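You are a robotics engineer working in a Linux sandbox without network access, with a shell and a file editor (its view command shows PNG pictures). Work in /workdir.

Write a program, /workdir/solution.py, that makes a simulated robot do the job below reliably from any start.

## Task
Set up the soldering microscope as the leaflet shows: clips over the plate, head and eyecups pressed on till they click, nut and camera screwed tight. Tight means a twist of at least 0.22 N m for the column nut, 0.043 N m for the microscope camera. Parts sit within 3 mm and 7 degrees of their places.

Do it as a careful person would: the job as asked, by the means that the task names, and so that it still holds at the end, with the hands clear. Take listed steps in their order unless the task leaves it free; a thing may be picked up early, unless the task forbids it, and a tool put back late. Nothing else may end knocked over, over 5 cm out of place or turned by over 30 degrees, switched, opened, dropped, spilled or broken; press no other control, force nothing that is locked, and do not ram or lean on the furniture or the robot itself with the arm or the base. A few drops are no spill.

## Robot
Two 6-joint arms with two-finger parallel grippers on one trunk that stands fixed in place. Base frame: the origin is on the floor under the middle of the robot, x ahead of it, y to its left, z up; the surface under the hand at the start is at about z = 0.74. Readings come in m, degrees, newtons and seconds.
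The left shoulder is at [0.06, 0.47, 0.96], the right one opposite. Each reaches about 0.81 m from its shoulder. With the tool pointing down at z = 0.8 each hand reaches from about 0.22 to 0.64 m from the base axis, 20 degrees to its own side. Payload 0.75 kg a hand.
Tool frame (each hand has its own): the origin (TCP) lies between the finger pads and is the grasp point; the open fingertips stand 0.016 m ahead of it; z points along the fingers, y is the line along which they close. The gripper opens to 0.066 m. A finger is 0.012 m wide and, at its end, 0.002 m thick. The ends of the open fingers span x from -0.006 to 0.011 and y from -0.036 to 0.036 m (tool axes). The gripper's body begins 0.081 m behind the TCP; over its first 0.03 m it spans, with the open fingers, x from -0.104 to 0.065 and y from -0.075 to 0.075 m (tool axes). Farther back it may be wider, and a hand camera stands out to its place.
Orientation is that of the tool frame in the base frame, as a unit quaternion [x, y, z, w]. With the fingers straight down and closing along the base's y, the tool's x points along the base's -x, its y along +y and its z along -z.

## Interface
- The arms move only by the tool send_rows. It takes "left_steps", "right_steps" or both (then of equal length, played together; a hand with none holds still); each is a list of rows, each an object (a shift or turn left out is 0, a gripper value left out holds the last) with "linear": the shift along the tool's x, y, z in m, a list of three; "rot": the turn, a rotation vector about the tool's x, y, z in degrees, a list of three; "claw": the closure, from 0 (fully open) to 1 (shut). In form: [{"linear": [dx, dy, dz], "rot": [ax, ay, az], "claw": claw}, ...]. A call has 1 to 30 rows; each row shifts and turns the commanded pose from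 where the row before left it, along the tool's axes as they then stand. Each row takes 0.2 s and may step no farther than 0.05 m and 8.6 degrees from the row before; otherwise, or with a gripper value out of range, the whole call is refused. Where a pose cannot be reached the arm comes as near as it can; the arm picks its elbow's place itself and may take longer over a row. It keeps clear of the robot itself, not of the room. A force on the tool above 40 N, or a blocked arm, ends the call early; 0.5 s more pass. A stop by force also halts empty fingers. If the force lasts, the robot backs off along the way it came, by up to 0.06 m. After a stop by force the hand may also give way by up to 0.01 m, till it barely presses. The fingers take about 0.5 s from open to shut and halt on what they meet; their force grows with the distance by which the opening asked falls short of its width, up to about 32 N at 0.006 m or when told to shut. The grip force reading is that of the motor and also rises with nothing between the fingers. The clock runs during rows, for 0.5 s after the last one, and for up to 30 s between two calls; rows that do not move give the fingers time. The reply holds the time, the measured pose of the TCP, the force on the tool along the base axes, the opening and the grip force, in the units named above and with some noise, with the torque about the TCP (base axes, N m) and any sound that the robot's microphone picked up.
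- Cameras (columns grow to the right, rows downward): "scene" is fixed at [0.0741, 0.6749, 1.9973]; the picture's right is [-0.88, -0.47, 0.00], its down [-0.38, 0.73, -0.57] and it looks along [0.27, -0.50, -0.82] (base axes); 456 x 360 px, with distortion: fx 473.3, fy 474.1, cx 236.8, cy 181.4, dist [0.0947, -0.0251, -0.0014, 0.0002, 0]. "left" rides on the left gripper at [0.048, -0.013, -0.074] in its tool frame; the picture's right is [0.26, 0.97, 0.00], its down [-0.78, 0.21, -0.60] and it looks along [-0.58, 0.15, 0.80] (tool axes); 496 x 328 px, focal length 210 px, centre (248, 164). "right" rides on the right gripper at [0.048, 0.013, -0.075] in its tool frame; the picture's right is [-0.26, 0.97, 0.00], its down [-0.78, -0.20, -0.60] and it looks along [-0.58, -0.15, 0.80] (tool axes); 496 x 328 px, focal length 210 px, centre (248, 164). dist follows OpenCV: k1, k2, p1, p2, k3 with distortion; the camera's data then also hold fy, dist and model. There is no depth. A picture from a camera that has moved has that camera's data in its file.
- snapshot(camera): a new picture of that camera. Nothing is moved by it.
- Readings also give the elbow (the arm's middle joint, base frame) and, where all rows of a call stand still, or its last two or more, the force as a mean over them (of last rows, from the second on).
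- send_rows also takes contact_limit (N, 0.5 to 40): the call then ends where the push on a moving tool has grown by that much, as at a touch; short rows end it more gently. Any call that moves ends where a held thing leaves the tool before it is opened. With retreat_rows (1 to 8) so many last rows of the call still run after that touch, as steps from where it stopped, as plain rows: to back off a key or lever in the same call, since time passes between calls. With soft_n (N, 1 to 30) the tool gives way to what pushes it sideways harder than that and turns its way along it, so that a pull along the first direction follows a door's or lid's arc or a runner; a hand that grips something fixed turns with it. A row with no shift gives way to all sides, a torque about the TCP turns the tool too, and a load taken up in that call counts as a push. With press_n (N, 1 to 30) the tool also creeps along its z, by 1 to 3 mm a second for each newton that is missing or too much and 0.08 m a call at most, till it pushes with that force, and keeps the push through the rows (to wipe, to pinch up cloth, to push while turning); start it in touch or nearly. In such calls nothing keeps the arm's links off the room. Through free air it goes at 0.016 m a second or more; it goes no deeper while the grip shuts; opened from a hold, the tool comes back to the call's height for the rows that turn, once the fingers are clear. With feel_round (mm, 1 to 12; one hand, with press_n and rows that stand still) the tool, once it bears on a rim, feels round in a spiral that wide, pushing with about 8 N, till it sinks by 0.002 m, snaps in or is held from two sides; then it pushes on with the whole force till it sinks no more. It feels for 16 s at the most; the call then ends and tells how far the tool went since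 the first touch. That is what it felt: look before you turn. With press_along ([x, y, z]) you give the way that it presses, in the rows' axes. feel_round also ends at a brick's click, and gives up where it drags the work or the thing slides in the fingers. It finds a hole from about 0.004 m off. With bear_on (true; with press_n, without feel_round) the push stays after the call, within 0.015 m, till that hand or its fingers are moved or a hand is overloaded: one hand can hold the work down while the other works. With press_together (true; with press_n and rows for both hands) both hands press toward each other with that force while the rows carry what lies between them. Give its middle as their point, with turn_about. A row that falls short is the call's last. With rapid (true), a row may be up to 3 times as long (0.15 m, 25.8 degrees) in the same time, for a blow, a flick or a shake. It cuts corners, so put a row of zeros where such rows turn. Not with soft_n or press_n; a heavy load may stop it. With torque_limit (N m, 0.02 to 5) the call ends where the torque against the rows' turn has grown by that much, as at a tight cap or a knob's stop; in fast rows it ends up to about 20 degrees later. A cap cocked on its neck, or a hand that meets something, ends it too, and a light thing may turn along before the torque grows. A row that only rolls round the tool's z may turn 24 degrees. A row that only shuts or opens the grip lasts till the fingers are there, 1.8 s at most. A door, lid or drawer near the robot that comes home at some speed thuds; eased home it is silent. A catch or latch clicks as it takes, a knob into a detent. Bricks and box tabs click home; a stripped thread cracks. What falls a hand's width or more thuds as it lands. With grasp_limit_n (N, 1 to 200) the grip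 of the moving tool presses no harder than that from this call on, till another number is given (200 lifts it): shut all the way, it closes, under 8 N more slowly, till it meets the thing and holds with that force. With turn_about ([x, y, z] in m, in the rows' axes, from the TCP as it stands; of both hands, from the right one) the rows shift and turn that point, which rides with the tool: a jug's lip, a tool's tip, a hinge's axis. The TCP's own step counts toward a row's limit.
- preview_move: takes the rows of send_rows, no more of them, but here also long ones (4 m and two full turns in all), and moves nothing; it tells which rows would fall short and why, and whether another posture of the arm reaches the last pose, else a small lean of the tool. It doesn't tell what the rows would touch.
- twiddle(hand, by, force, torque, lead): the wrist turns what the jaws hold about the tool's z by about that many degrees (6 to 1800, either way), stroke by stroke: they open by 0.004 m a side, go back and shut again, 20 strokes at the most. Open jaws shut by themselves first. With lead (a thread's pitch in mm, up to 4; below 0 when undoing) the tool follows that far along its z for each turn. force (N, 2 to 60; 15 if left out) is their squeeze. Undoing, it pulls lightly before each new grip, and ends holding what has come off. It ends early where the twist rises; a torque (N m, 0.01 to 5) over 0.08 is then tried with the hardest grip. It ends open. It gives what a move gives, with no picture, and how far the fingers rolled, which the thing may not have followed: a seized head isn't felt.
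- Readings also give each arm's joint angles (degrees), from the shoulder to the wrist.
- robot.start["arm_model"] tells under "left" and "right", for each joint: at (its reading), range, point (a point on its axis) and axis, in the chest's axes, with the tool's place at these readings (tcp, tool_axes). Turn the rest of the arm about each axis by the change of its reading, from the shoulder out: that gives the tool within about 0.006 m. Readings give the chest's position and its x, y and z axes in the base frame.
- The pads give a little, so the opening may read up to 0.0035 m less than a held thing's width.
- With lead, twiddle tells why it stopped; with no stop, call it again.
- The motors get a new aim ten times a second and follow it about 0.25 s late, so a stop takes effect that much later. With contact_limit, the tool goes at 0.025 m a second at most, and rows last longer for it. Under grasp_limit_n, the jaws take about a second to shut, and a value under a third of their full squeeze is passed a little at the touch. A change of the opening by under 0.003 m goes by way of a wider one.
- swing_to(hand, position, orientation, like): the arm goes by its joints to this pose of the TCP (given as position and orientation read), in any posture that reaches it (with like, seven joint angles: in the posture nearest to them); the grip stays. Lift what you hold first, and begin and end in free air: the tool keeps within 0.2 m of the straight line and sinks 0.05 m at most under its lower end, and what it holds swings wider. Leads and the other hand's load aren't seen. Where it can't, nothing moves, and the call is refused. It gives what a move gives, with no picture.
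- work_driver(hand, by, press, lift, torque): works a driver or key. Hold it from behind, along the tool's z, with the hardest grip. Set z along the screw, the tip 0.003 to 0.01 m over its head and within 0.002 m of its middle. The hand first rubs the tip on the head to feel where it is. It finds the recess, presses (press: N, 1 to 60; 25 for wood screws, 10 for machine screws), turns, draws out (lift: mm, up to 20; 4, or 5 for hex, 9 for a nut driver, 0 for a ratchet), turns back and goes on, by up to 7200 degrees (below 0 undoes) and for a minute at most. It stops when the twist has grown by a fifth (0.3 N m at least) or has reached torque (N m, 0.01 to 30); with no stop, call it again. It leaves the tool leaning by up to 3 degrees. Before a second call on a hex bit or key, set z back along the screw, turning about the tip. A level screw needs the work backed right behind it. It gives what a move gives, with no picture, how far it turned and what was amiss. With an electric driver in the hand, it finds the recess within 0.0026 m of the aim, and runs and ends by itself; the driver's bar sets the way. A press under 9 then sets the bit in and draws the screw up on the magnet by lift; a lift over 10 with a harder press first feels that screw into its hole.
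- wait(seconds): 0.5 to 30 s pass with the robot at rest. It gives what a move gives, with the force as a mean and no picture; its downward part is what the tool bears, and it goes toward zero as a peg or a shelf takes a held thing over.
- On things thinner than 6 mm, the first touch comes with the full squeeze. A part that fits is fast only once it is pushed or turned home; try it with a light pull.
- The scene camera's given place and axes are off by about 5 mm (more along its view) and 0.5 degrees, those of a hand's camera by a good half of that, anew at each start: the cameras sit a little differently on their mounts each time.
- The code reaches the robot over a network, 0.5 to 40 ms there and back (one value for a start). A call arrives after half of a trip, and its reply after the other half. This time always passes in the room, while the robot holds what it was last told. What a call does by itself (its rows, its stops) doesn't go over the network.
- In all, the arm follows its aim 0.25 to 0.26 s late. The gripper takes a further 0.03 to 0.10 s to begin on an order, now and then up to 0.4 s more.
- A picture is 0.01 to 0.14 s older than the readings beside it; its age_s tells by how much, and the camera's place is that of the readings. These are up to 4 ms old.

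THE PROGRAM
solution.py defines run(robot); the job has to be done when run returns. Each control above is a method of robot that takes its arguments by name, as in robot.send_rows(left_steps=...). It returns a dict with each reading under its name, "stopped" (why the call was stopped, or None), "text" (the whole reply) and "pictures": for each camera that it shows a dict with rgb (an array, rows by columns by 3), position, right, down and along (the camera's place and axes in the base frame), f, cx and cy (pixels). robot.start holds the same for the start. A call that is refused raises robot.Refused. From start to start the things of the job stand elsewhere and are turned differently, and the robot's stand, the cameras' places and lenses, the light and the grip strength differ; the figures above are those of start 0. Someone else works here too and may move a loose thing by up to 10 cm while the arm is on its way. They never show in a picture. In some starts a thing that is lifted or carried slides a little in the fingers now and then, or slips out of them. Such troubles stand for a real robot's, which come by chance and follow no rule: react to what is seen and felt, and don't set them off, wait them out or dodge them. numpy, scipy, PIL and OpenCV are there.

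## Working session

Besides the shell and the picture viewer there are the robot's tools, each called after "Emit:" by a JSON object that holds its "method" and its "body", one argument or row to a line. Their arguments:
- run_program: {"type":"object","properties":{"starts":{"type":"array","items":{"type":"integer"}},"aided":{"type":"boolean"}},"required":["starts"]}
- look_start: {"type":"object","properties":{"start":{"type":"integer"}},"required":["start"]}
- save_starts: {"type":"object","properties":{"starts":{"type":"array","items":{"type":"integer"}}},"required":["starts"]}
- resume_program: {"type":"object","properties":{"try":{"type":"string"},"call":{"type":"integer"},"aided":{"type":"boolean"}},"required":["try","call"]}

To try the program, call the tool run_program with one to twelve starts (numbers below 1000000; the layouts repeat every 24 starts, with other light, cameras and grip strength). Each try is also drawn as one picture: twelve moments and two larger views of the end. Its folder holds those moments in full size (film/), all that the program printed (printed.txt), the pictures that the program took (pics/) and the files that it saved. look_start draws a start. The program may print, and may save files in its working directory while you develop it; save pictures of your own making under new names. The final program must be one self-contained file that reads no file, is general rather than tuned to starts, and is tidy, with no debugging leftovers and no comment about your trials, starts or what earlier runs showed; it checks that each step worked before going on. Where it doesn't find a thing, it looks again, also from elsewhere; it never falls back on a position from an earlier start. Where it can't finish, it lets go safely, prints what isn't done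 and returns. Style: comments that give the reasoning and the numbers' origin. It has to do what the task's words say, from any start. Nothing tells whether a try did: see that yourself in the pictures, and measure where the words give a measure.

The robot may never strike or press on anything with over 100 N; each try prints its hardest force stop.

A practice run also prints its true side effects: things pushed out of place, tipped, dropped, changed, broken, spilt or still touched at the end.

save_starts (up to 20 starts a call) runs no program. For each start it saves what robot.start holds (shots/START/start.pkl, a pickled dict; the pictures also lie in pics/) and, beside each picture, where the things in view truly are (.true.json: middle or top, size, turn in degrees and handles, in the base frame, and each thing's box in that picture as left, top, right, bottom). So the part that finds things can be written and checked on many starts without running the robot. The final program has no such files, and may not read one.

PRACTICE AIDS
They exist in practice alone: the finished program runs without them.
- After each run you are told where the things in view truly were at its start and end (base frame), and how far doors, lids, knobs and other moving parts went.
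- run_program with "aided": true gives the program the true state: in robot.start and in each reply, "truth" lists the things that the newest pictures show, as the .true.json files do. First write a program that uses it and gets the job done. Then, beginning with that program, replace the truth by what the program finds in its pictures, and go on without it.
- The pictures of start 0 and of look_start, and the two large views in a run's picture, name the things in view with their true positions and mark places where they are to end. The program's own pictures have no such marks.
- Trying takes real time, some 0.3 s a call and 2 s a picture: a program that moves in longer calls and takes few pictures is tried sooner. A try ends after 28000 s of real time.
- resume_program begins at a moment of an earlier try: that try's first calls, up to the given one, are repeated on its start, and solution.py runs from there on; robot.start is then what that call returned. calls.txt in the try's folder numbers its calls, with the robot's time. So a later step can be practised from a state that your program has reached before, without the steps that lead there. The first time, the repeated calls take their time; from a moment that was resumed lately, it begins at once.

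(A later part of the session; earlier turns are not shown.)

```bash
cd /workdir && cat > tr.py <<'EOF'
import json,glob
def truth(s):
    out=[]
    for c in ('scene','left','right'):
        for t in json.load(open(f'shots/{s}/pics/000_{c}.true.json'))['things']:
            if not any(o['name']==t['name'] and o['centre']==t['centre'] for o in out): out.append(t)
    return out
if __name__=='__main__':
    from collections import defaultdict
    D=defaultdict(list)
    for s in range(24):
        for t in truth(s): D[t['name']].append((s,t))
    for n,l in D.items():
        print(n,l[0][1]['size'], set(tuple(t['size']) for s,t in l), set(k for s,t in l for k in t))
        print('   '+' | '.join(f"{s}:{t['centre'][0]:.2f},{t['centre'][1]:.2f},{t['centre'][2]:.3f} y{t.get('yaw'):.0f} t{t.get('tilt')}" for s,t in l))
EOF
python3 tr.py
```

```text
stage plate [0.06, 0.06, 0.01] {(0.06, 0.06, 0.01)} {'yaw', 'size', 'name', 'foot_top_z', 'centre', 'box', 'tilt'}
   0:0.34,0.29,0.751 y-151 t13 | 1:0.23,0.24,0.753 y-33 t0 | 2:0.27,0.19,0.753 y-163 t0 | 3:0.29,0.39,0.751 y132 t11 | 4:0.28,0.39,0.752 y43 t14 | 5:0.40,0.34,0.753 y-57 t0 | 6:0.27,0.17,0.753 y-74 t0 | 7:0.35,0.21,0.753 y-90 t0 | 8:0.24,0.28,0.753 y178 t0 | 9:0.32,0.22,0.753 y93 t0 | 10:0.27,-0.04,0.753 y-173 t0 | 11:0.55,0.20,0.753 y116 t0 | 12:0.27,0.19,0.753 y-42 t0 | 13:0.25,0.34,0.753 y-118 t0 | 14:0.27,0.38,0.753 y-33 t0 | 15:0.32,0.50,0.750 y-20 t10 | 16:0.27,0.02,0.753 y118 t0 | 17:0.27,0.15,0.753 y-168 t0 | 18:0.34,0.19,0.753 y-75 t0 | 19:0.28,0.04,0.753 y117 t0 | 20:0.29,-0.05,0.753 y110 t0 | 21:0.27,0.17,0.753 y-123 t0 | 22:0.45,0.19,0.753 y-103 t0 | 23:0.30,0.48,0.753 y-88 t0
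stage clip [0.013, 0.048, 0.032] {(0.013, 0.048, 0.032)} {'yaw', 'size', 'name', 'foot_top_z', 'centre', 'box', 'tilt'}
   0:0.36,0.13,0.753 y-27 t90 | 0:0.34,0.19,0.753 y12 t90 | 1:0.42,0.50,0.745 y-155 t90 | 1:0.24,0.37,0.753 y44 t90 | 2:0.48,0.42,0.745 y23 t90 | 2:0.38,0.42,0.745 y15 t90 | 3:0.30,0.26,0.763 y-90 t3 | 3:0.29,0.31,0.753 y-26 t90 | 4:0.27,0.17,0.753 y-15 t90 | 4:0.38,0.13,0.753 y30 t90 | 5:0.51,0.42,0.745 y70 t90 | 5:0.25,0.36,0.752 y11 t103 | 6:0.41,0.30,0.753 y-43 t90 | 6:0.27,0.35,0.753 y-74 t90 | 7:0.49,0.20,0.753 y-65 t90 | 7:0.50,0.43,0.747 y-132 t101 | 8:0.45,0.54,0.750 y-89 t90 | 8:0.37,0.58,0.745 y115 t90 | 9:0.26,0.13,0.753 y-94 t90 | 9:0.52,0.47,0.745 y95 t90 | 10:0.29,0.07,0.753 y-2 t90 | 10:0.48,-0.07,0.753 y154 t90 | 11:0.29,0.04,0.747 y-47 t100 | 11:0.36,0.21,0.753 y-13 t90 | 12:0.35,0.33,0.753 y89 t90 | 12:0.27,0.35,0.753 y164 t90 | 13:0.43,0.32,0.753 y126 t90 | 14:0.25,0.20,0.757 y6 t90 | 14:0.29,0.31,0.753 y-107 t90 | 15:0.49,0.26,0.753 y125 t90 | 15:0.23,0.42,0.745 y94 t90 | 16:0.28,0.12,0.753 y126 t90 | 17:0.35,0.30,0.753 y-89 t90 | 17:0.36,0.12,0.753 y-32 t90 | 18:0.31,0.26,0.753 y-53 t90 | 18:0.25,0.32,0.753 y16 t107 | 19:0.24,0.11,0.750 y13 t90 | 19:0.41,0.08,0.753 y178 t90 | 20:0.53,0.14,0.753 y-87 t90 | 20:0.35,0.02,0.753 y-45 t90 | 21:0.38,0.43,0.745 y129 t90 | 21:0.34,0.35,0.753 y-174 t90 | 22:0.32,0.39,0.753 y58 t90 | 22:0.27,0.19,0.753 y-88 t90 | 23:0.41,0.54,0.745 y38 t90 | 23:0.25,0.24,0.753 y67 t90
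long spacer [0.034, 0.034, 0.075] {(0.034, 0.034, 0.075)} {'yaw', 'size', 'name', 'foot_top_z', 'centre', 'box', 'tilt'}
   0:0.52,0.23,0.785 y133 t0 | 1:0.48,0.18,0.785 y-9 t0 | 2:0.47,0.17,0.785 y89 t0 | 3:0.29,0.11,0.785 y89 t0 | 4:0.58,0.05,0.777 y-122 t0 | 5:0.32,0.37,0.785 y-23 t0 | 6:0.38,0.12,0.785 y-175 t0 | 7:0.56,0.16,0.785 y-171 t0 | 8:0.51,0.12,0.777 y-152 t0 | 9:0.47,0.17,0.785 y166 t0 | 10:0.38,0.26,0.777 y98 t0 | 11:0.54,0.42,0.785 y59 t0 | 12:0.60,-0.09,0.757 y178 t90 | 13:0.52,0.20,0.777 y147 t0 | 14:0.38,0.14,0.785 y-61 t0 | 15:0.33,0.29,0.785 y-123 t0 | 16:0.60,-0.17,0.757 y81 t90 | 17:0.30,0.45,0.757 y38 t90 | 18:0.50,0.50,0.777 y113 t0 | 19:0.44,0.03,0.785 y152 t0 | 20:0.51,-0.31,0.785 y3 t0 | 21:0.44,0.31,0.785 y88 t0 | 22:0.52,0.06,0.777 y129 t0 | 23:0.57,0.15,0.777 y-87 t0
focus arm [0.07, 0.16, 0.05] {(0.07, 0.16, 0.05)} {'yaw', 'size', 'name', 'foot_top_z', 'centre', 'box', 'tilt'}
   0:0.49,0.14,0.773 y-90 t0 | 1:0.39,0.29,0.773 y-90 t0 | 2:0.44,0.24,0.773 y-90 t0 | 3:0.44,0.24,0.773 y-90 t0 | 4:0.44,0.24,0.773 y-90 t0 | 5:0.62,0.02,0.769 y83 t3 | 6:0.44,0.24,0.773 y-90 t0 | 7:0.49,0.29,0.773 y-90 t0 | 8:0.39,0.39,0.773 y-90 t0 | 9:0.44,0.29,0.773 y-90 t0 | 10:0.44,0.04,0.773 y-90 t0 | 11:0.49,0.29,0.773 y-90 t0 | 12:0.44,0.24,0.773 y-90 t0 | 13:0.39,0.39,0.773 y-90 t0 | 14:0.44,0.24,0.773 y-90 t0 | 15:0.44,0.34,0.773 y-90 t0 | 16:0.44,0.04,0.773 y-90 t0 | 17:0.44,0.24,0.773 y-90 t0 | 18:0.44,0.29,0.773 y-90 t0 | 19:0.44,0.14,0.773 y-90 t0 | 20:0.46,0.03,0.773 y100 t0 | 21:0.44,0.24,0.773 y-90 t0 | 22:0.39,0.29,0.773 y-90 t0 | 23:0.44,0.34,0.773 y-90 t0
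red collar [0.034, 0.034, 0.012] {(0.034, 0.034, 0.012)} {'yaw', 'size', 'name', 'foot_top_z', 'centre', 'box', 'tilt'}
   0:0.33,0.05,0.754 y-173 t0 | 1:0.31,0.21,0.754 y102 t0 | 2:0.35,0.16,0.754 y117 t0 | 3:0.30,0.17,0.754 y31 t0 | 4:0.25,-0.08,0.754 y-7 t0 | 5:0.38,0.12,0.754 y163 t0 | 6:0.58,0.07,0.746 y117 t0 | 7:0.42,0.20,0.754 y-71 t0 | 8:0.53,0.01,0.746 y-173 t0 | 9:0.40,0.19,0.754 y-154 t0 | 10:0.28,0.22,0.746 y173 t0 | 11:0.31,0.28,0.754 y119 t0 | 12:0.28,0.44,0.746 y-108 t0 | 13:0.43,0.61,0.746 y34 t0 | 14:0.58,0.03,0.746 y-112 t0 | 15:0.43,0.25,0.754 y-42 t0 | 17:0.43,-0.13,0.754 y39 t0 | 18:0.44,0.21,0.754 y35 t0 | 19:0.37,0.35,0.746 y9 t0 | 20:0.32,-0.32,0.754 y72 t0 | 21:0.36,0.12,0.754 y84 t0 | 22:0.39,0.37,0.754 y62 t0 | 23:0.38,0.22,0.754 y155 t0
ring light [0.059, 0.059, 0.029] {(0.059, 0.059, 0.029)} {'yaw', 'size', 'name', 'foot_top_z', 'centre', 'box', 'tilt'}
   0:0.44,0.27,0.762 y-145 t0 | 1:0.25,0.43,0.762 y162 t0 | 2:0.28,0.38,0.762 y48 t0 | 3:0.42,0.36,0.762 y-42 t0 | 4:0.39,0.32,0.762 y5 t0 | 5:0.49,0.23,0.762 y117 t0 | 6:0.40,0.39,0.760 y82 t14 | 7:0.37,0.41,0.762 y-83 t0 | 8:0.24,0.42,0.762 y-130 t0 | 9:0.30,0.49,0.754 y-147 t0 | 10:0.39,-0.06,0.762 y144 t0 | 11:0.45,0.38,0.762 y-90 t0 | 12:0.38,0.44,0.754 y-159 t0 | 13:0.46,0.47,0.762 y-91 t0 | 14:0.39,0.38,0.762 y11 t0 | 15:0.40,0.43,0.762 y-90 t0 | 16:0.44,0.24,0.754 y179 t0 | 17:0.47,0.35,0.762 y160 t0 | 18:0.38,0.44,0.760 y-159 t15 | 19:0.50,0.31,0.754 y143 t0 | 20:0.31,0.19,0.760 y113 t16 | 21:0.50,0.40,0.759 y5 t10 | 22:0.37,0.48,0.754 y-118 t0 | 23:0.28,0.31,0.762 y104 t0
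zoom body [0.056, 0.069, 0.09] {(0.056, 0.069, 0.09)} {'yaw', 'size', 'name', 'foot_top_z', 'centre', 'box', 'tilt'}
   0:0.64,-0.15,0.785 y-61 t0 | 1:0.53,0.01,0.785 y-167 t0 | 2:0.57,-0.16,0.785 y101 t0 | 3:0.61,-0.07,0.785 y-105 t0 | 4:0.47,-0.23,0.793 y-49 t0 | 5:0.66,-0.17,0.785 y-179 t0 | 6:0.63,-0.13,0.766 y-89 t90 | 7:0.47,-0.11,0.793 y-58 t0 | 8:0.32,-0.17,0.793 y91 t0 | 9:0.60,0.01,0.785 y-46 t0 | 11:0.67,-0.05,0.785 y15 t0 | 12:0.43,-0.16,0.793 y16 t0 | 13:0.56,0.02,0.785 y50 t0 | 14:0.60,-0.14,0.785 y163 t0 | 15:0.61,-0.06,0.766 y-71 t90 | 16:0.45,-0.06,0.793 y44 t0 | 17:0.63,-0.15,0.764 y-90 t90 | 18:0.39,-0.08,0.793 y72 t0 | 19:0.46,-0.34,0.793 y143 t0 | 20:0.58,-0.19,0.785 y-178 t0 | 21:0.58,-0.04,0.785 y63 t0 | 22:0.25,-0.30,0.793 y-3 t0 | 23:0.53,-0.07,0.793 y-79 t0
eyepiece [0.03, 0.03, 0.05] {(0.03, 0.03, 0.05)} {'yaw', 'size', 'name', 'foot_top_z', 'centre', 'box', 'tilt'}
   0:0.41,-0.24,0.773 y-5 t0 | 0:0.42,-0.60,0.755 y-38 t90 | 1:0.37,-0.28,0.773 y-45 t0 | 1:0.34,-0.10,0.773 y-67 t0 | 2:0.31,-0.15,0.773 y-11 t0 | 2:0.58,-0.04,0.765 y-94 t0 | 3:0.31,-0.24,0.773 y94 t0 | 3:0.28,-0.35,0.773 y-47 t0 | 4:0.39,-0.12,0.773 y-165 t0 | 4:0.51,-0.37,0.773 y32 t0 | 5:0.29,0.14,0.773 y55 t0 | 5:0.45,-0.32,0.773 y34 t0 | 6:0.34,-0.36,0.773 y-171 t0 | 6:0.27,-0.35,0.773 y-10 t0 | 7:0.31,-0.09,0.773 y86 t0 | 7:0.36,-0.17,0.773 y54 t0 | 8:0.21,-0.02,0.773 y132 t0 | 8:0.25,-0.25,0.765 y-177 t0 | 9:0.52,-0.31,0.773 y89 t0 | 9:0.45,-0.33,0.773 y166 t0 | 10:0.27,-0.55,0.773 y25 t0 | 10:0.55,-0.20,0.765 y157 t0 | 11:0.40,-0.22,0.773 y-100 t0 | 11:0.58,-0.32,0.773 y-79 t0 | 12:0.32,-0.16,0.773 y-16 t0 | 12:0.58,-0.25,0.765 y-46 t0 | 13:0.31,-0.08,0.773 y77 t0 | 13:0.22,0.03,0.773 y-105 t0 | 14:0.45,-0.14,0.773 y-145 t0 | 14:0.47,-0.26,0.773 y-89 t0 | 15:0.31,-0.07,0.773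 y12 t0 | 15:0.32,-0.39,0.755 y155 t90 | 16:0.41,-0.32,0.773 y-73 t0 | 16:0.35,-0.46,0.773 y74 t0 | 17:0.31,-0.29,0.773 y-51 t0 | 17:0.46,-0.20,0.773 y-132 t0 | 18:0.32,-0.17,0.773 y-23 t0 | 18:0.49,-0.32,0.773 y-4 t0 | 19:0.58,-0.12,0.765 y-51 t0 | 19:0.34,-0.47,0.773 y102 t0 | 20:0.33,-0.69,0.755 y-1 t90 | 20:0.32,-0.38,0.773 y-87 t0 | 21:0.39,-0.20,0.773 y71 t0 | 21:0.32,-0.45,0.765 y-30 t180 | 22:0.58,-0.03,0.765 y-120 t0 | 22:0.35,-0.27,0.773 y-157 t0 | 23:0.30,-0.03,0.773 y95 t0 | 23:0.46,-0.10,0.773 y89 t0
camera adapter [0.03, 0.03, 0.056] {(0.03, 0.03, 0.056)} {'yaw', 'size', 'name', 'foot_top_z', 'centre', 'box', 'tilt'}
   0:0.39,-0.30,0.776 y-173 t0 | 1:0.21,-0.16,0.776 y75 t0 | 2:0.32,-0.31,0.776 y87 t0 | 3:0.34,-0.36,0.776 y-179 t0 | 4:0.65,-0.04,0.768 y120 t0 | 5:0.32,-0.32,0.776 y-6 t0 | 6:0.32,-0.16,0.776 y133 t0 | 7:0.30,-0.24,0.776 y-157 t0 | 8:0.26,-0.10,0.776 y118 t0 | 9:0.43,-0.09,0.776 y168 t0 | 10:0.56,-0.49,0.768 y-162 t0 | 11:0.42,-0.09,0.776 y-116 t0 | 12:0.39,-0.44,0.768 y85 t0 | 13:0.29,0.01,0.776 y-144 t0 | 14:0.33,-0.21,0.776 y167 t0 | 15:0.49,-0.18,0.776 y146 t0 | 16:0.27,-0.55,0.776 y48 t0 | 17:0.26,-0.20,0.776 y-7 t0 | 18:0.27,-0.30,0.776 y118 t0 | 19:0.44,-0.53,0.755 y180 t90 | 20:0.53,-0.57,0.776 y35 t0 | 21:0.31,-0.27,0.776 y-132 t0 | 22:0.24,-0.23,0.776 y-90 t0 | 23:0.45,-0.33,0.755 y-1 t90
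column nut [0.038, 0.038, 0.017] {(0.038, 0.038, 0.017)} {'yaw', 'size', 'name', 'foot_top_z', 'centre', 'box', 'tilt'}
   0:0.47,0.39,0.748 y69 t0 | 1:0.33,0.47,0.748 y105 t0 | 2:0.59,0.07,0.748 y-174 t0 | 3:0.43,0.15,0.756 y-59 t0 | 4:0.47,0.42,0.748 y-165 t0 | 5:0.47,0.31,0.756 y-17 t0 | 6:0.53,0.35,0.756 y-83 t0 | 7:0.48,0.38,0.756 y-90 t0 | 8:0.26,0.52,0.756 y24 t0 | 9:0.49,0.41,0.756 y-115 t0 | 10:0.49,0.15,0.756 y-176 t0 | 11:0.39,0.48,0.748 y165 t0 | 12:0.50,0.37,0.756 y166 t0 | 13:0.36,0.59,0.748 y-3 t0 | 14:0.51,0.14,0.756 y154 t0 | 15:0.49,0.44,0.756 y-90 t0 | 16:0.44,0.11,0.756 y-150 t0 | 17:0.38,0.46,0.748 y-31 t0 | 19:0.29,0.20,0.756 y138 t0 | 21:0.49,0.34,0.756 y-90 t0 | 22:0.34,0.20,0.756 y7 t0 | 23:0.50,0.55,0.748 y-172 t0
microscope head [0.094, 0.071, 0.072] {(0.094, 0.071, 0.072)} {'yaw', 'size', 'name', 'foot_top_z', 'centre', 'box', 'tilt'}
   0:0.54,-0.41,0.784 y-126 t0 | 1:0.47,-0.25,0.784 y145 t0 | 2:0.56,-0.28,0.781 y-5 t10 | 3:0.44,-0.41,0.779 y-3 t13 | 4:0.28,-0.36,0.784 y178 t0 | 5:0.56,-0.33,0.780 y-166 t10 | 6:0.45,-0.32,0.784 y119 t0 | 7:0.60,-0.25,0.780 y67 t19 | 8:0.37,-0.09,0.784 y172 t0 | 9:0.65,-0.21,0.776 y-162 t0 | 10:0.38,-0.59,0.782 y94 t15 | 11:0.62,-0.17,0.776 y-141 t0 | 12:0.45,-0.29,0.784 y100 t0 | 13:0.41,-0.13,0.784 y-86 t0 | 14:0.46,-0.37,0.784 y-58 t0 | 15:0.61,-0.13,0.776 y-154 t0 | 16:0.42,-0.57,0.784 y4 t0 | 17:0.49,-0.34,0.784 y149 t0 | 18:0.49,-0.20,0.784 y-7 t0 | 19:0.64,-0.31,0.776 y37 t0 | 20:0.69,-0.36,0.776 y168 t0 | 21:0.39,-0.40,0.781 y94 t11 | 22:0.57,-0.18,0.776 y94 t0 | 23:0.60,-0.20,0.776 y146 t0
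eyecup [0.036, 0.034, 0.016] {(0.036, 0.034, 0.016)} {'yaw', 'size', 'name', 'foot_top_z', 'centre', 'box', 'tilt'}
   0:0.66,-0.23,0.748 y129 t0 | 0:0.65,-0.35,0.748 y-164 t0 | 1:0.31,-0.34,0.754 y136 t24 | 1:0.23,-0.28,0.756 y87 t0 | 2:0.44,-0.20,0.756 y82 t0 | 2:0.39,-0.29,0.756 y-162 t0 | 3:0.67,-0.25,0.748 y178 t0 | 3:0.68,-0.17,0.748 y162 t0 | 4:0.55,-0.03,0.752 y170 t16 | 4:0.37,-0.24,0.756 y-93 t0 | 5:0.35,-0.18,0.756 y92 t0 | 5:0.33,-0.39,0.752 y-58 t18 | 6:0.68,-0.18,0.748 y97 t0 | 6:0.26,-0.13,0.756 y-122 t0 | 7:0.63,-0.12,0.748 y150 t0 | 7:0.44,-0.22,0.756 y-36 t0 | 8:0.36,0.27,0.756 y141 t0 | 8:0.23,-0.18,0.756 y157 t0 | 9:0.48,-0.15,0.756 y-118 t0 | 9:0.64,-0.08,0.748 y-69 t0 | 10:0.60,-0.35,0.748 y-12 t0 | 10:0.49,-0.57,0.756 y151 t0 | 11:0.48,-0.09,0.756 y5 t0 | 11:0.62,0.07,0.748 y162 t0 | 12:0.25,-0.13,0.756 y-2 t0 | 12:0.55,-0.00,0.753 y-161 t22 | 13:0.37,-0.21,0.756 y168 t0 | 13:0.29,-0.20,0.756 y165 t0 | 14:0.38,-0.20,0.756 y72 t0 | 14:0.67,-0.22,0.748 y129 t0 | 15:0.24,0.07,0.755 y97 t31 | 15:0.57,0.14,0.748 y-55 t0 | 16:0.60,-0.40,0.748 y137 t0 | 16:0.41,-0.45,0.756 y-2 t0 | 17:0.36,-0.35,0.756 y73 t0 | 18:0.65,-0.08,0.748 y-66 t0 | 18:0.43,-0.31,0.756 y-144 t0 | 19:0.29,-0.47,0.756 y121 t0 | 19:0.38,-0.25,0.756 y82 t0 | 20:0.50,-0.09,0.756 y-178 t0 | 20:0.34,-0.44,0.756 y-38 t0 | 21:0.59,0.05,0.748 y-127 t0 | 21:0.50,-0.38,0.754 y-78 t29 | 22:0.32,-0.07,0.756 y-150 t0 | 22:0.42,-0.32,0.756 y172 t0 | 23:0.27,-0.28,0.756 y-7 t0 | 23:0.25,-0.22,0.756 y-79 t0
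microscope camera [0.04, 0.04, 0.042] {(0.04, 0.04, 0.042)} {'yaw', 'size', 'name', 'foot_top_z', 'centre', 'box', 'tilt'}
   0:0.44,-0.41,0.769 y76 t0 | 1:0.62,-0.07,0.761 y-125 t0 | 2:0.45,-0.38,0.769 y-10 t0 | 3:0.39,-0.26,0.769 y26 t0 | 4:0.40,-0.43,0.760 y84 t90 | 5:0.41,-0.22,0.769 y-38 t0 | 6:0.34,-0.30,0.769 y28 t0 | 7:0.45,-0.30,0.769 y-1 t0 | 8:0.46,-0.23,0.769 y49 t0 | 9:0.47,-0.24,0.769 y2 t0 | 10:0.48,-0.47,0.769 y153 t0 | 11:0.35,-0.33,0.769 y34 t0 | 12:0.28,-0.33,0.769 y80 t0 | 13:0.57,-0.08,0.761 y-59 t0 | 14:0.34,-0.38,0.769 y80 t0 | 15:0.47,-0.28,0.769 y-139 t0 | 16:0.58,-0.56,0.761 y22 t0 | 17:0.36,-0.16,0.769 y-17 t0 | 18:0.34,-0.38,0.760 y-169 t90 | 19:0.57,-0.18,0.761 y-8 t0 | 20:0.39,-0.35,0.769 y-150 t0 | 21:0.61,-0.12,0.761 y-96 t0 | 22:0.29,-0.17,0.769 y-93 t0 | 23:0.38,-0.17,0.769 y15 t0
microscope stand [0.16, 0.22, 0.185] {(0.16, 0.22, 0.185)} {'yaw', 'size', 'name', 'foot_top_z', 'centre', 'box', 'tilt'}
   10:0.39,-0.20,0.840 y-90 t0 | 13:0.34,0.15,0.840 y-90 t0 | 16:0.39,-0.20,0.840 y-90 t0 | 17:0.39,0.00,0.840 y-90 t0 | 18:0.39,0.05,0.840 y-90 t0 | 20:0.39,-0.20,0.840 y-90 t0
microscope board [0.76, 0.29, 0.022] {(0.76, 0.29, 0.022)} {'yaw', 'size', 'name', 'foot_top_z', 'centre', 'box', 'tilt'}
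   16:0.39,-0.20,0.751 y-90 t0
```

```bash
cd /workdir && python3 -c "
import cv2,numpy as np
for k in range(2):
    ims=[cv2.imread(f'shots/{s}/pics/000_scene.png') for s in range(12*k,12*k+12)]
    print([i.shape for i in ims])
    ims=[cv2.resize(i,(456,360)) for i in ims]
    for j,i in enumerate(ims): cv2.putText(i,str(12*k+j),(5,20),0,0.7,(0,255,255),2)
    cv2.imwrite(f'v/m{k}.png',np.vstack([np.hstack(ims[4*r:4*r+4]) for r in range(3)]))
"
grep -h -A8 '"microscope stand"\|microscope board' shots/16/pics/*.true.json | python3 -c "
import sys,json
for l in sys.stdin:
    pass
" ; python3 -c "
from tr import truth
for t in truth(16): print(t)
import pickle
for s in range(24):
    d=pickle.load(open(f'shots/{s}/start.pkl','rb'))
    print(s,d['left_position'],d['right_position'],d['chest position'],[round(p['f'],1) for p in d['pictures'].values()],d['pictures']['scene']['position'],d['pictures']['scene']['along'],d['arm_model']['left']['point'][1], 'dist' in d['pictures']['left'])
"
```

```text
[(360, 456, 3), (360, 456, 3), (360, 456, 3), (360, 456, 3), (360, 456, 3), (360, 456, 3), (360, 456, 3), (360, 456, 3), (360, 456, 3), (360, 456, 3), (360, 456, 3), (360, 456, 3)]
[(360, 456, 3), (360, 456, 3), (360, 456, 3), (360, 456, 3), (360, 456, 3), (360, 456, 3), (360, 456, 3), (360, 456, 3), (360, 456, 3), (360, 456, 3), (360, 456, 3), (360, 456, 3)]
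{'name': 'stage plate', 'centre': [0.265, 0.019, 0.753], 'size': [0.06, 0.06, 0.01], 'yaw': 118.0, 'tilt': 0, 'foot_top_z': [0.748, 0.758], 'box': [157, 172, 177, 190]}
{'name': 'stage clip', 'centre': [0.278, 0.118, 0.753], 'size': [0.013, 0.048, 0.032], 'yaw': 126.0, 'tilt': 90, 'foot_top_z': [0.745, 0.761], 'box': [143, 154, 159, 163]}
{'name': 'long spacer', 'centre': [0.599, -0.175, 0.757], 'size': [0.034, 0.034, 0.075], 'yaw': 81.0, 'tilt': 90, 'foot_top_z': [0.74, 0.774], 'box': [277, 150, 291, 168]}
{'name': 'focus arm', 'centre': [0.444, 0.036, 0.773], 'size': [0.07, 0.16, 0.05], 'yaw': -90.0, 'tilt': 0, 'foot_top_z': [0.748, 0.798], 'box': [186, 121, 230, 163]}
{'name': 'ring light', 'centre': [0.44, 0.243, 0.754], 'size': [0.059, 0.059, 0.029], 'yaw': 179.0, 'tilt': 0, 'foot_top_z': [0.74, 0.769]}
{'name': 'zoom body', 'centre': [0.449, -0.056, 0.793], 'size': [0.056, 0.069, 0.09], 'yaw': 44.0, 'tilt': 0, 'foot_top_z': [0.748, 0.838], 'box': [217, 138, 241, 167]}
{'name': 'eyepiece', 'centre': [0.41, -0.321, 0.773], 'size': [0.03, 0.03, 0.05], 'yaw': -73.0, 'tilt': 0, 'foot_top_z': [0.748, 0.798], 'box': [281, 213, 291, 225]}
{'name': 'eyepiece', 'centre': [0.354, -0.463, 0.773], 'size': [0.03, 0.03, 0.05], 'yaw': 74.0, 'tilt': 0, 'foot_top_z': [0.748, 0.798], 'box': [307, 257, 320, 274]}
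{'name': 'camera adapter', 'centre': [0.267, -0.554, 0.776], 'size': [0.03, 0.03, 0.056], 'yaw': 48.0, 'tilt': 0, 'foot_top_z': [0.748, 0.804], 'box': [314, 306, 330, 326]}
{'name': 'column nut', 'centre': [0.438, 0.111, 0.756], 'size': [0.038, 0.038, 0.017], 'yaw': -150.0, 'tilt': 0, 'foot_top_z': [0.748, 0.765], 'box': [187, 128, 197, 140]}
{'name': 'microscope head', 'centre': [0.423, -0.572, 0.784], 'size': [0.094, 0.071, 0.072], 'yaw': 4.0, 'tilt': 0, 'foot_top_z': [0.748, 0.82], 'box': [343, 255, 392, 297]}
{'name': 'eyecup', 'centre': [0.596, -0.401, 0.748], 'size': [0.036, 0.034, 0.016], 'yaw': 137.0, 'tilt': 0, 'foot_top_z': [0.74, 0.756]}
{'name': 'eyecup', 'centre': [0.409, -0.45, 0.756], 'size': [0.036, 0.034, 0.016], 'yaw': -2.0, 'tilt': 0, 'foot_top_z': [0.748, 0.764], 'box': [315, 244, 329, 258]}
{'name': 'microscope camera', 'centre': [0.577, -0.56, 0.761], 'size': [0.04, 0.04, 0.042], 'yaw': 22.0, 'tilt': 0, 'foot_top_z': [0.74, 0.782], 'box': [385, 226, 407, 249]}
{'name': 'microscope stand', 'centre': [0.392, -0.199, 0.84], 'size': [0.16, 0.22, 0.185], 'yaw': -90.0, 'tilt': 0, 'foot_top_z': [0.748, 0.932], 'box': [204, 145, 274, 219]}
{'name': 'microscope board', 'centre': [0.392, -0.199, 0.751], 'size': [0.76, 0.29, 0.022], 'yaw': -90.0, 'tilt': 0, 'foot_top_z': [0.74, 0.762], 'box': [129, 110, 393, 337]}
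0 [0.3467, 0.0598, 0.9703] [0.3371, -0.2459, 1.0783] [-0.0001, 0.0001, 0.9598] [473.3, 210.4, 210.4] [0.0741 0.6749 1.9973] [ 0.2658 -0.5043 -0.8216] [0.06, 0.47, 0.0] False
1 [0.3039, 0.18, 1.078] [0.3486, -0.0494, 0.9697] [-0.0, -0.0003, 0.9598] [484.2, 210.4, 210.4] [-0.0209  0.8278  1.9544] [ 0.297  -0.5136 -0.805 ] [0.06, 0.47, 0.0] False
2 [0.3268, 0.1339, 1.0486] [0.264, -0.1162, 1.0748] [0.0001, 0.0001, 0.9601] [457.4, 210.4, 210.4] [ 0.1542 -0.7906  1.4037] [ 0.3068  0.7522 -0.5832] [0.06, 0.47, 0.0] False
3 [0.3384, 0.0986, 0.9911] [0.3617, -0.2078, 0.9926] [-0.0002, 0.0002, 0.9599] [349.6, 210.4, 210.4] [0.0564 0.6335 1.5966] [ 0.3028 -0.5555 -0.7745] [0.06, 0.47, 0.0] False
4 [0.3411, 0.0894, 0.9706] [0.3882, -0.269, 1.0298] [-0.0001, -0.0001, 0.9602] [485.4, 210.4, 210.4] [-0.5856  1.1178  1.8634] [ 0.5329 -0.6229 -0.5727] [0.06, 0.47, 0.0] False
5 [0.3137, 0.1622, 1.071] [0.3141, -0.1615, 1.0763] [-0.0, 0.0001, 0.96] [343.6, 210.4, 210.4] [0.1103 0.502  1.6802] [ 0.3304 -0.4576 -0.8255] [0.06, 0.47, 0.0] False
6 [0.3438, 0.0744, 0.9699] [0.3182, -0.1528, 1.047] [0.0001, -0.0, 0.96] [485.4, 210.4, 210.4] [-0.0221  0.7527  1.9818] [ 0.2927 -0.5131 -0.8069] [0.06, 0.47, 0.0] False
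7 [0.3259, 0.1348, 0.9994] [0.3361, -0.1048, 1.0034] [-0.0001, -0.0, 0.9599] [414.3, 210.4, 210.4] [0.2037 0.8862 1.4501] [ 0.2688 -0.7529 -0.6007] [0.06, 0.47, 0.0] False
8 [0.3453, 0.2347, 1.07] [0.2828, -0.0539, 1.0463] [0.0001, 0.0, 0.9601] [387.3, 210.4, 210.4] [0.022  0.956  1.5198] [ 0.3227 -0.6895 -0.6484] [0.06, 0.47, 0.0] False
9 [0.3786, 0.1746, 0.9712] [0.3273, -0.1315, 1.0069] [0.0, -0.0, 0.9598] [405.9, 210.4, 210.4] [-0.2198 -0.4536  1.3903] [ 0.6455  0.5369 -0.5432] [0.06, 0.47, 0.0] False
10 [0.2866, -0.0195, 0.9689] [0.4185, -0.3984, 1.0685] [-0.0002, -0.0001, 0.9599] [328.5, 210.4, 210.4] [0.1747 0.4949 1.6018] [ 0.2008 -0.6165 -0.7613] [0.06, 0.47, 0.0] False
11 [0.262, 0.1229, 1.0797] [0.2661, -0.1126, 1.0739] [0.0001, -0.0001, 0.9601] [321.9, 210.4, 210.4] [0.2523 0.6938 1.6462] [ 0.2661 -0.5466 -0.794 ] [0.06, 0.47, 0.0] False
12 [0.341, 0.0883, 0.9701] [0.4196, -0.2603, 1.0277] [0.0, -0.0, 0.9601] [485.4, 210.4, 210.4] [-0.0023 -0.9399  1.8088] [ 0.2439  0.6672 -0.7038] [0.06, 0.47, 0.0] False
13 [0.3875, 0.4146, 1.0969] [0.2847, -0.0429, 1.0426] [0.0001, -0.0001, 0.9599] [368.3, 210.4, 210.4] [-0.0644  0.8947  1.4425] [ 0.378  -0.6367 -0.6721] [0.06, 0.47, 0.0] False
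14 [0.3399, 0.0941, 0.997] [0.2665, -0.1115, 1.0784] [-0.0002, -0.0, 0.9602] [380.5, 210.4, 210.4] [0.177  0.8334 1.3932] [ 0.196  -0.7766 -0.5988] [0.06, 0.47, 0.0] False
15 [0.436, 0.3698, 1.0641] [0.2848, -0.0446, 1.0461] [-0.0001, -0.0001, 0.9602] [485.4, 210.4, 210.4] [-0.3077  1.2624  1.9806] [ 0.3885 -0.6477 -0.6554] [0.06, 0.47, 0.0] False
16 [0.287, -0.0143, 0.9696] [0.3229, -0.4419, 1.0753] [0.0001, 0.0002, 0.9599] [387.4, 210.4, 210.4] [-0.0795 -0.6262  1.6856] [ 0.4207  0.4265 -0.8007] [0.06, 0.47, 0.0] False
17 [0.3161, 0.1584, 1.0315] [0.2763, -0.0843, 1.088] [0.0001, 0.0, 0.96] [485.4, 210.4, 210.4] [-0.3709  0.837   1.6833] [ 0.5714 -0.5336 -0.6235] [0.06, 0.47, 0.0] False
18 [0.3154, 0.1596, 1.0546] [0.3886, -0.1487, 0.9711] [-0.0001, -0.0001, 0.9599] [443.5, 210.4, 210.4] [-0.0895 -0.6289  1.9078] [ 0.3674  0.5036 -0.782 ] [0.06, 0.47, 0.0] False
19 [0.3386, 0.0963, 0.9941] [0.3623, -0.2071, 1.0278] [-0.0002, 0.0, 0.9601] [362.2, 210.4, 210.4] [0.2634 0.7621 1.425 ] [ 0.182  -0.767  -0.6153] [0.06, 0.47, 0.0] False
20 [0.2861, -0.0291, 0.9693] [0.3792, -0.398, 1.0761] [-0.0001, 0.0001, 0.96] [485.4, 210.4, 210.4] [-0.4955 -1.1403  2.1312] [ 0.4792  0.5108 -0.7137] [0.06, 0.47, 0.0] False
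21 [0.3327, 0.1187, 1.0452] [0.3752, -0.1819, 1.0051] [0.0001, -0.0001, 0.96] [485.4, 210.4, 210.4] [-0.0042  0.8344  1.9511] [ 0.271  -0.5568 -0.7852] [0.06, 0.47, 0.0] False
22 [0.323, 0.1418, 1.03] [0.3382, -0.0979, 1.0468] [-0.0002, -0.0001, 0.96] [470.9, 210.4, 210.4] [0.0702 0.8797 1.9035] [ 0.2247 -0.5626 -0.7956] [0.06, 0.47, 0.0] False
23 [0.3028, 0.1824, 1.0779] [0.3438, -0.0743, 0.9703] [0.0002, 0.0, 0.9601] [485.4, 210.4, 210.4] [-0.3042  1.2564  2.0641] [ 0.4294 -0.6015 -0.6737] [0.06, 0.47, 0.0] False
```

View /workdir/v/m0.png

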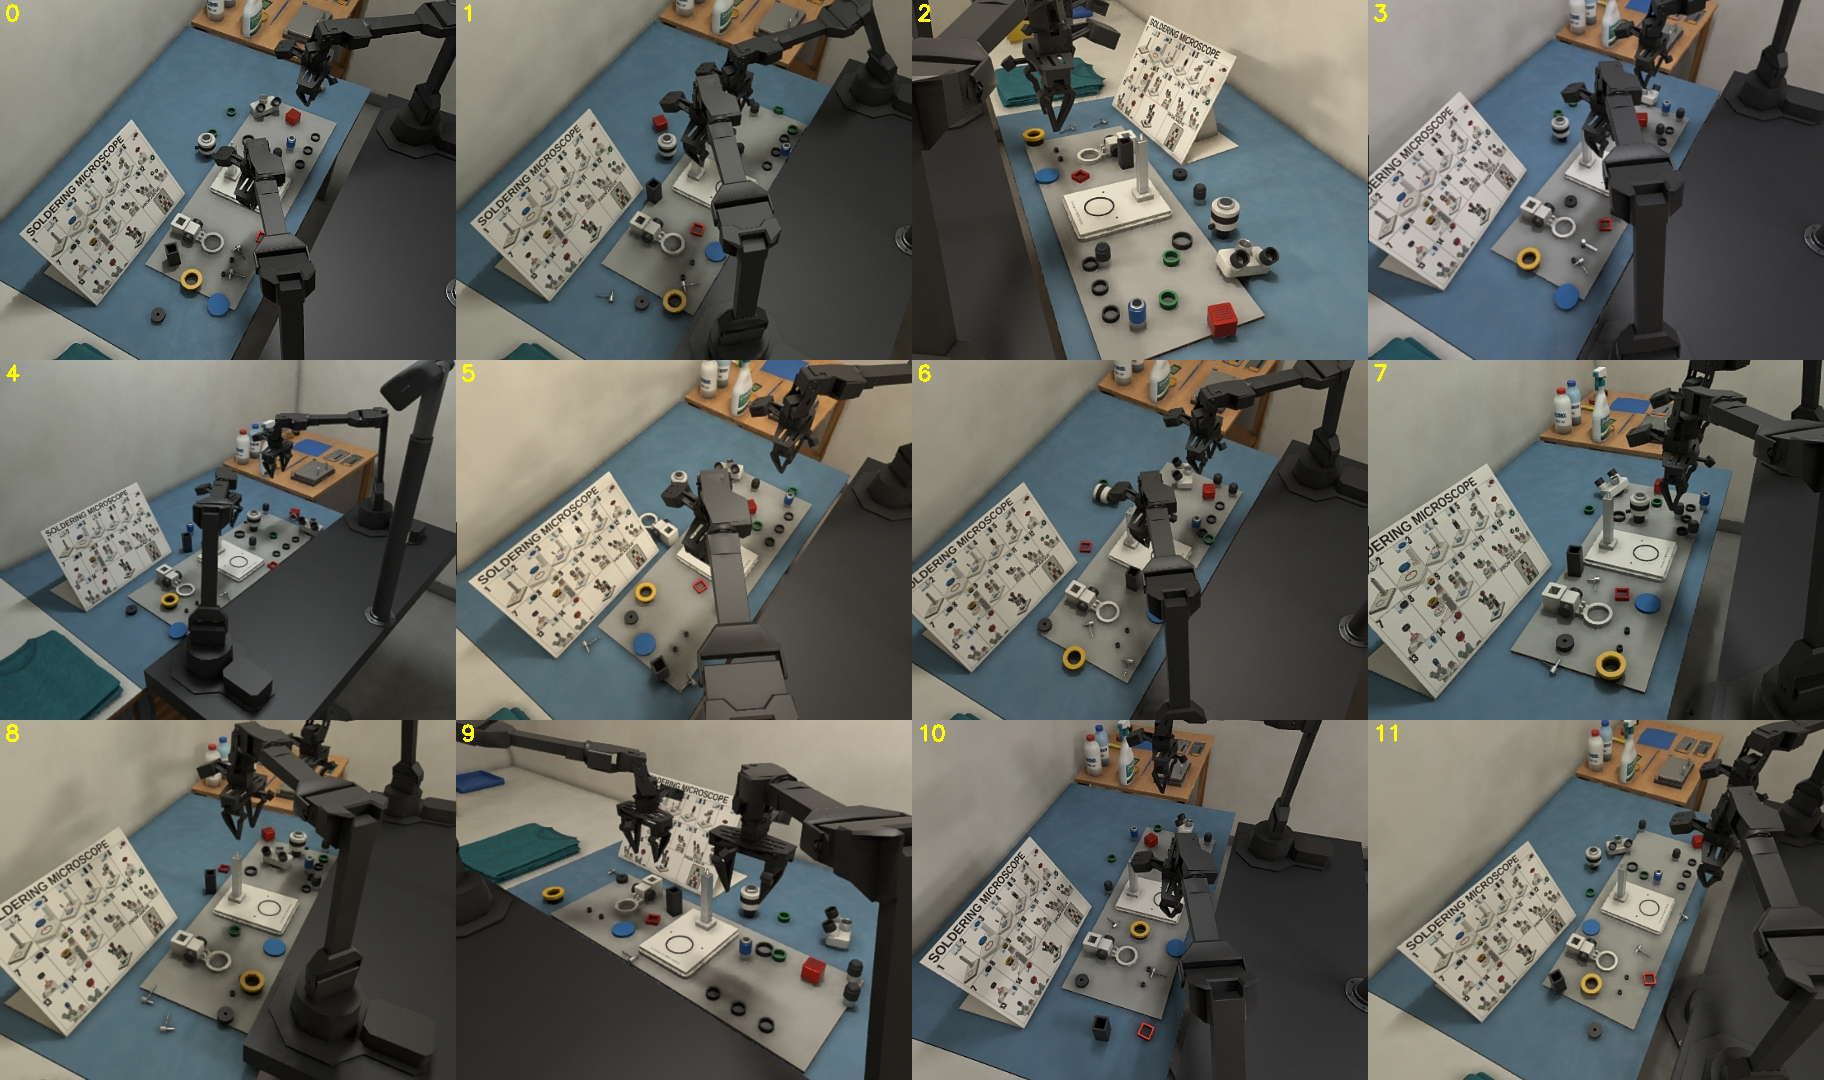

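```bash
cd /workdir && cat > geo.py <<'EOF'
import numpy as np, cv2, pickle, json
def ray(p,u,v):
    K=np.array([[p['f'],0,p['cx']],[0,p.get('fy',p['f']),p['cy']],[0,0,1.]])
    d=np.array(p.get('dist',np.zeros(5)),float)
    x,y=cv2.undistortPoints(np.array([[[u,v]]],float),K,d).ravel()
    return x*np.array(p['right'])+y*np.array(p['down'])+np.array(p['along'])
def onz(p,u,v,z):
    r=ray(p,u,v); o=np.array(p['position']); return o+r*(z-o[2])/r[2]
EOF
python3 -c "
from geo import *
d=pickle.load(open('shots/0/start.pkl','rb'));p=d['pictures']['scene']
print(onz(p,291/3,916/3,.74),onz(p,554/3,581/3,.74))
for z in (.9,.95,1.0,1.05): print(onz(p,58/3,701/3,z),onz(p,394/3,359/3,z))
for uv in ((437,795),(706,929),(1009,371)): print(onz(p,uv[0]/3,uv[1]/3,.748))
for uv in ((1113,268),(563,78),(0,842),(415,1080),(695,1080)): print(onz(p,uv[0]/3,uv[1]/3,.74))
"
```

```text
[0.62541287 0.44052801 0.74      ] [0.60511357 0.02216274 0.74      ]
[0.84818884 0.40773201 0.9       ] [ 0.82414402 -0.05138662  0.9       ]
[0.8129164  0.41990589 0.95      ] [ 0.78996722 -0.01829236  0.95      ]
[0.77764397 0.43207977 1.        ] [0.75579042 0.0148019  1.        ]
[0.74237153 0.44425365 1.05      ] [0.72161363 0.04789616 1.05      ]
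[0.5729029  0.28515392 0.748     ]
[0.28612282 0.28111768 0.748     ]
[ 0.28526653 -0.4699714   0.748     ]
[ 0.23526794 -0.69233621  0.74      ]
[ 1.02297822 -0.69077507  0.74      ]
[0.90429465 0.50407425 0.74      ]
[0.44504537 0.50599464 0.74      ]
[0.2353033  0.39705689 0.74      ]
```

```bash
cd /workdir && cat > lib0.py <<'EOF'
import numpy as np, cv2, json, pickle, time
from scipy.spatial.transform import Rotation as Rot
np.set_printoptions(precision=4,suppress=True,linewidth=200)
DOWN=np.diag([-1.,1,-1])
def Rz(a): return Rot.from_euler('z',a,degrees=True).as_matrix()
def Ry(a): return Rot.from_euler('y',a,degrees=True).as_matrix()
def Rx(a): return Rot.from_euler('x',a,degrees=True).as_matrix()
class Arm:
    def __init__(s,robot,side):
        s.r=robot; s.side=side; s.read(robot.start); s.cp=s.p.copy(); s.cR=s.R.copy()
    def read(s,o):
        s.o=o; s.p=np.array(o[s.side+'_position']); s.R=Rot.from_quat(o[s.side+'_orientation']).as_matrix()
        s.f=np.array(o[s.side+'_wrist_force']); s.w=o[s.side+'_gripper_width']; s.q=np.array(o[s.side+'_joint angles']); s.m=np.array(o[s.side+'_moment'])
    def rows(s,p,R,step=0.03,ang=7,claw=None):
        rv=Rot.from_matrix(s.cR.T@R).as_rotvec(degrees=True); d=np.array(p)-s.cp
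        n=int(max(1,np.ceil(np.linalg.norm(d)/step),np.ceil(np.linalg.norm(rv)/ang)))
        out=[];Rc=s.cR.copy()
        for i in range(n):
            r={'linear':list(Rc.T@d/n),'rot':list(rv/n)}
            if claw is not None: r['claw']=claw
            out.append(r); Rc=Rc@Rot.from_rotvec(rv/n,degrees=True).as_matrix()
        return out
    def go(s,p,R=None,step=0.03,ang=7,claw=None,still=0,**kw):
        if R is None: R=s.cR
        rows=s.rows(p,R,step,ang,claw)+[{}]*still
        for i in range(0,len(rows),30):
            o=s.r.send_rows(**{s.side+'_steps':rows[i:i+30]},**kw); s.read(o)
            if o['stopped']: break
        s.cp=np.array(p,float); s.cR=R.copy()
        print(s.side,'t',o['t'],'cmd',s.cp,'err mm',(s.p-s.cp)*1000,'rot',Rot.from_matrix(s.R@s.cR.T).as_rotvec(degrees=True),'F',s.f,'M',s.m,'w',s.w,'q',s.q,o['stopped'])
        return o
    def snap(s):
        o=s.r.snapshot(camera=s.side); return o
EOF
cat > e1.py <<'EOF'
def run(robot):
    print([a for a in dir(robot) if not a.startswith('_')])
    L=Arm(robot,'left'); R=Arm(robot,'right')
    t=time.time()
    o=L.go([0.40,0.25,1.0],DOWN); print(o['text']); print({k:(v if k!='pictures' else list(v)) for k,v in o.items()}); print(time.time()-t)
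    o=L.go([0.40,0.25,1.0],DOWN,still=3); print(o['text'])
    o=L.snap(); print(o['text']);print({k:(v if k!='pictures' else list(v)) for k,v in o.items()}); print(time.time()-t)
    print(robot.preview_move(left_steps=L.rows([1.0,0.25,1.0],DOWN)))
    n=np.array([-0.87,0,0.5]); up=np.array([0.5,0,0.87])
    L.go([0.45,0.25,1.0],Ry(-45)@DOWN)
    L.snap()
    for h in (0.26,0.19,0.11):
        ys=(0.37,0.30,0.23,0.16,0.09) if h!=0.19 else (0.09,0.16,0.23,0.30,0.37)
        for y in ys:
            b=np.array([0.605+(y-0.022)*0.048,y,0.74])+up*h+n*0.05
            L.go(b,Ry(-45)@DOWN); L.snap()
    L.go([0.45,0.25,1.0],DOWN)
    print(time.time()-t)
EOF
cat lib0.py e1.py > solution.py
```

```text
(no output)
```

Emit:
{"method": "run_program", "body": {
  "starts": [0]
}}

```text
start 0: the program ran to its end; ended at 26 s after 37 calls; force stops 0; side effects: none; picture: runs/004_start0/film.png
truly, at the start (base frame, m): stage plate middle [0.343, 0.288, 0.751], turned -151.0 degrees; stage clip middle [0.363, 0.128, 0.753], turned -27.0 degrees; stage clip middle [0.338, 0.194, 0.753], turned 12.0 degrees; long spacer middle [0.519, 0.232, 0.785], turned 133.0 degrees; focus arm middle [0.494, 0.136, 0.773], turned -90.0 degrees; red collar middle [0.325, 0.052, 0.754], turned -173.0 degrees; ring light middle [0.438, 0.267, 0.762], turned -145.0 degrees; zoom body middle [0.636, -0.149, 0.785], turned -61.0 degrees; eyepiece middle [0.414, -0.236, 0.773], turned -5.0 degrees; eyepiece middle [0.417, -0.599, 0.755], turned -38.0 degrees; camera adapter middle [0.394, -0.298, 0.776], turned -173.0 degrees; column nut middle [0.471, 0.387, 0.748], turned 69.0 degrees; microscope head middle [0.54, -0.407, 0.784], turned -126.0 degrees; eyecup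 middle [0.659, -0.234, 0.748], turned 129.0 degrees; eyecup middle [0.649, -0.354, 0.748], turned -164.0 degrees; microscope camera middle [0.437, -0.412, 0.769], turned 76.0 degrees
truly, at the end (base frame, m): stage plate middle [0.343, 0.288, 0.751], turned -151.0 degrees; stage clip middle [0.363, 0.128, 0.753], turned -27.0 degrees; stage clip middle [0.338, 0.194, 0.753], turned 12.0 degrees; long spacer middle [0.519, 0.232, 0.785], turned 133.0 degrees; focus arm middle [0.494, 0.136, 0.773], turned -90.0 degrees; red collar middle [0.325, 0.052, 0.754], turned -173.0 degrees; ring light middle [0.438, 0.267, 0.762], turned -145.0 degrees; zoom body middle [0.636, -0.149, 0.785], turned -61.0 degrees; eyepiece middle [0.414, -0.236, 0.773], turned -5.0 degrees; eyepiece middle [0.417, -0.599, 0.755], turned -38.0 degrees; camera adapter middle [0.394, -0.298, 0.776], turned -173.0 degrees; column nut middle [0.471, 0.387, 0.748], turned 69.0 degrees; microscope head middle [0.54, -0.407, 0.784], turned -126.0 degrees; eyecup middle [0.659, -0.234, 0.748], turned 129.0 degrees; eyecup middle [0.649, -0.354, 0.748], turned -164.0 degrees; microscope camera middle [0.437, -0.412, 0.769], turned 76.0 degrees
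.0513] F [-7.9  5.9  0.3] M [-0.15 -0.13 -0.09] w 0.0661 q [ 31.1  59.1   0.   17.3 -22.9  65.2  33.7] None
left t 11.9 cmd [0.6948 0.09   0.9912] err mm [ 1.336 78.3    0.4  ] rot [-0.7047  0.3332  0.2042] F [-6.8  4.6 -0.3] M [-0.13 -0.13 -0.07] w 0.0661 q [ 31.2  59.6   0.   16.2 -23.2  65.7  33.8] None
left t 13.0 cmd [0.6598 0.09   0.9303] err mm [  2.036  77.1   -19.   ] rot [0.23   1.6739 0.3434] F [ 16.2 -10.5  -2.7] M [0.02 0.16 0.1 ] w 0.0661 q [ 33.2  47.7   0.   54.1 -32.5  45.1  49.8] None
left t 14.1 cmd [0.6631 0.16   0.9303] err mm [  1.476  78.    -17.2  ] rot [0.0802 1.461  0.4052] F [12.7 -8.  -2.5] M [0.13 0.11 0.08] w 0.0661 q [ 26.5  39.7   0.   68.7 -32.2  35.8  47.1] None
left t 15.2 cmd [0.6665 0.23   0.9303] err mm [  1.616  76.9   -17.5  ] rot [-0.2813  1.5674  0.3796] F [11.9 -3.6 -3.5] M [0.16 0.12 0.08] w 0.0661 q [ 19.1  35.    0.   77.2 -27.8  29.   39.3] None
left t 16.4 cmd [0.6698 0.3    0.9303] err mm [  1.556  75.9   -18.3  ] rot [-0.5553  1.6739  0.1423] F [11.8 -3.4 -3.4] M [0.1  0.2  0.04] w 0.0661 q [ 11.2  32.3   0.   82.2 -18.6  23.9  25.7] None
left t 17.5 cmd [0.6732 0.37   0.9303] err mm [  0.596  74.5   -20.8  ] rot [-0.7667  1.8227  0.0545] F [11.9 -0.6 -2.6] M [0.04 0.2  0.  ] w 0.0661 q [ 2.8 31.4  0.  84.2 -3.9 21.3  6.3] None
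left t 18.6 cmd [0.6332 0.37   0.8607] err mm [  0.996  73.7   -10.5  ] rot [-1.048   0.9503  0.4341] F [ 5.3  0.6 -1. ] M [0.   0.16 0.04] w 0.0661 q [  3.2  31.1   0.   98.8 -15.5   6.4  18.7] None
left t 19.8 cmd [0.6298 0.3    0.8607] err mm [ 1.056 74.2   -4.2  ] rot [-1.0227  0.4392  0.0727] F [-6.1  3.1  2.3] M [-0.19 -0.12 -0.07] w 0.0661 q [ 12.2  31.1   0.   97.4 -46.8  10.7  55.8] None
left t 20.9 cmd [0.6265 0.23   0.8607] err mm [ 1.116 74.8   -1.2  ] rot [-0.7229  0.3332 -0.0514] F [-7.   3.1  2.9] M [-0.11 -0.09 -0.08] w 0.0661 q [ 20.9  33.3   0.   92.7 -52.1  17.7  66.3] None
left t 22.0 cmd [0.6231 0.16   0.8607] err mm [ 0.676 74.5    0.1  ] rot [-0.635   0.2273 -0.263 ] F [-6.9  4.2  1.6] M [-0.07 -0.08 -0.15] w 0.0661 q [ 28.9  37.3   0.   84.9 -50.9  25.3  69.5] None
left t 23.1 cmd [0.6198 0.09   0.8607] err mm [ 1.536 74.6   -0.1  ] rot [-0.4676  0.1836 -0.0696] F [-7.4  6.2  1.5] M [-0.07 -0.14 -0.12] w 0.0661 q [ 35.8  43.6   0.   72.8 -46.9  33.7  68.9] None
left t 25.7 cmd [0.45 0.25 1.  ] err mm [  3.5  75.8 -10.4] rot [-0.3438  0.9167 -0.1146] F [ 5.7 -2.4 -2.4] M [ 0.03 -0.15  0.03] w 0.0661 q [19.8 13.1  0.  86.4  0.6 81.4 19.6] None
24.86879014968872
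```

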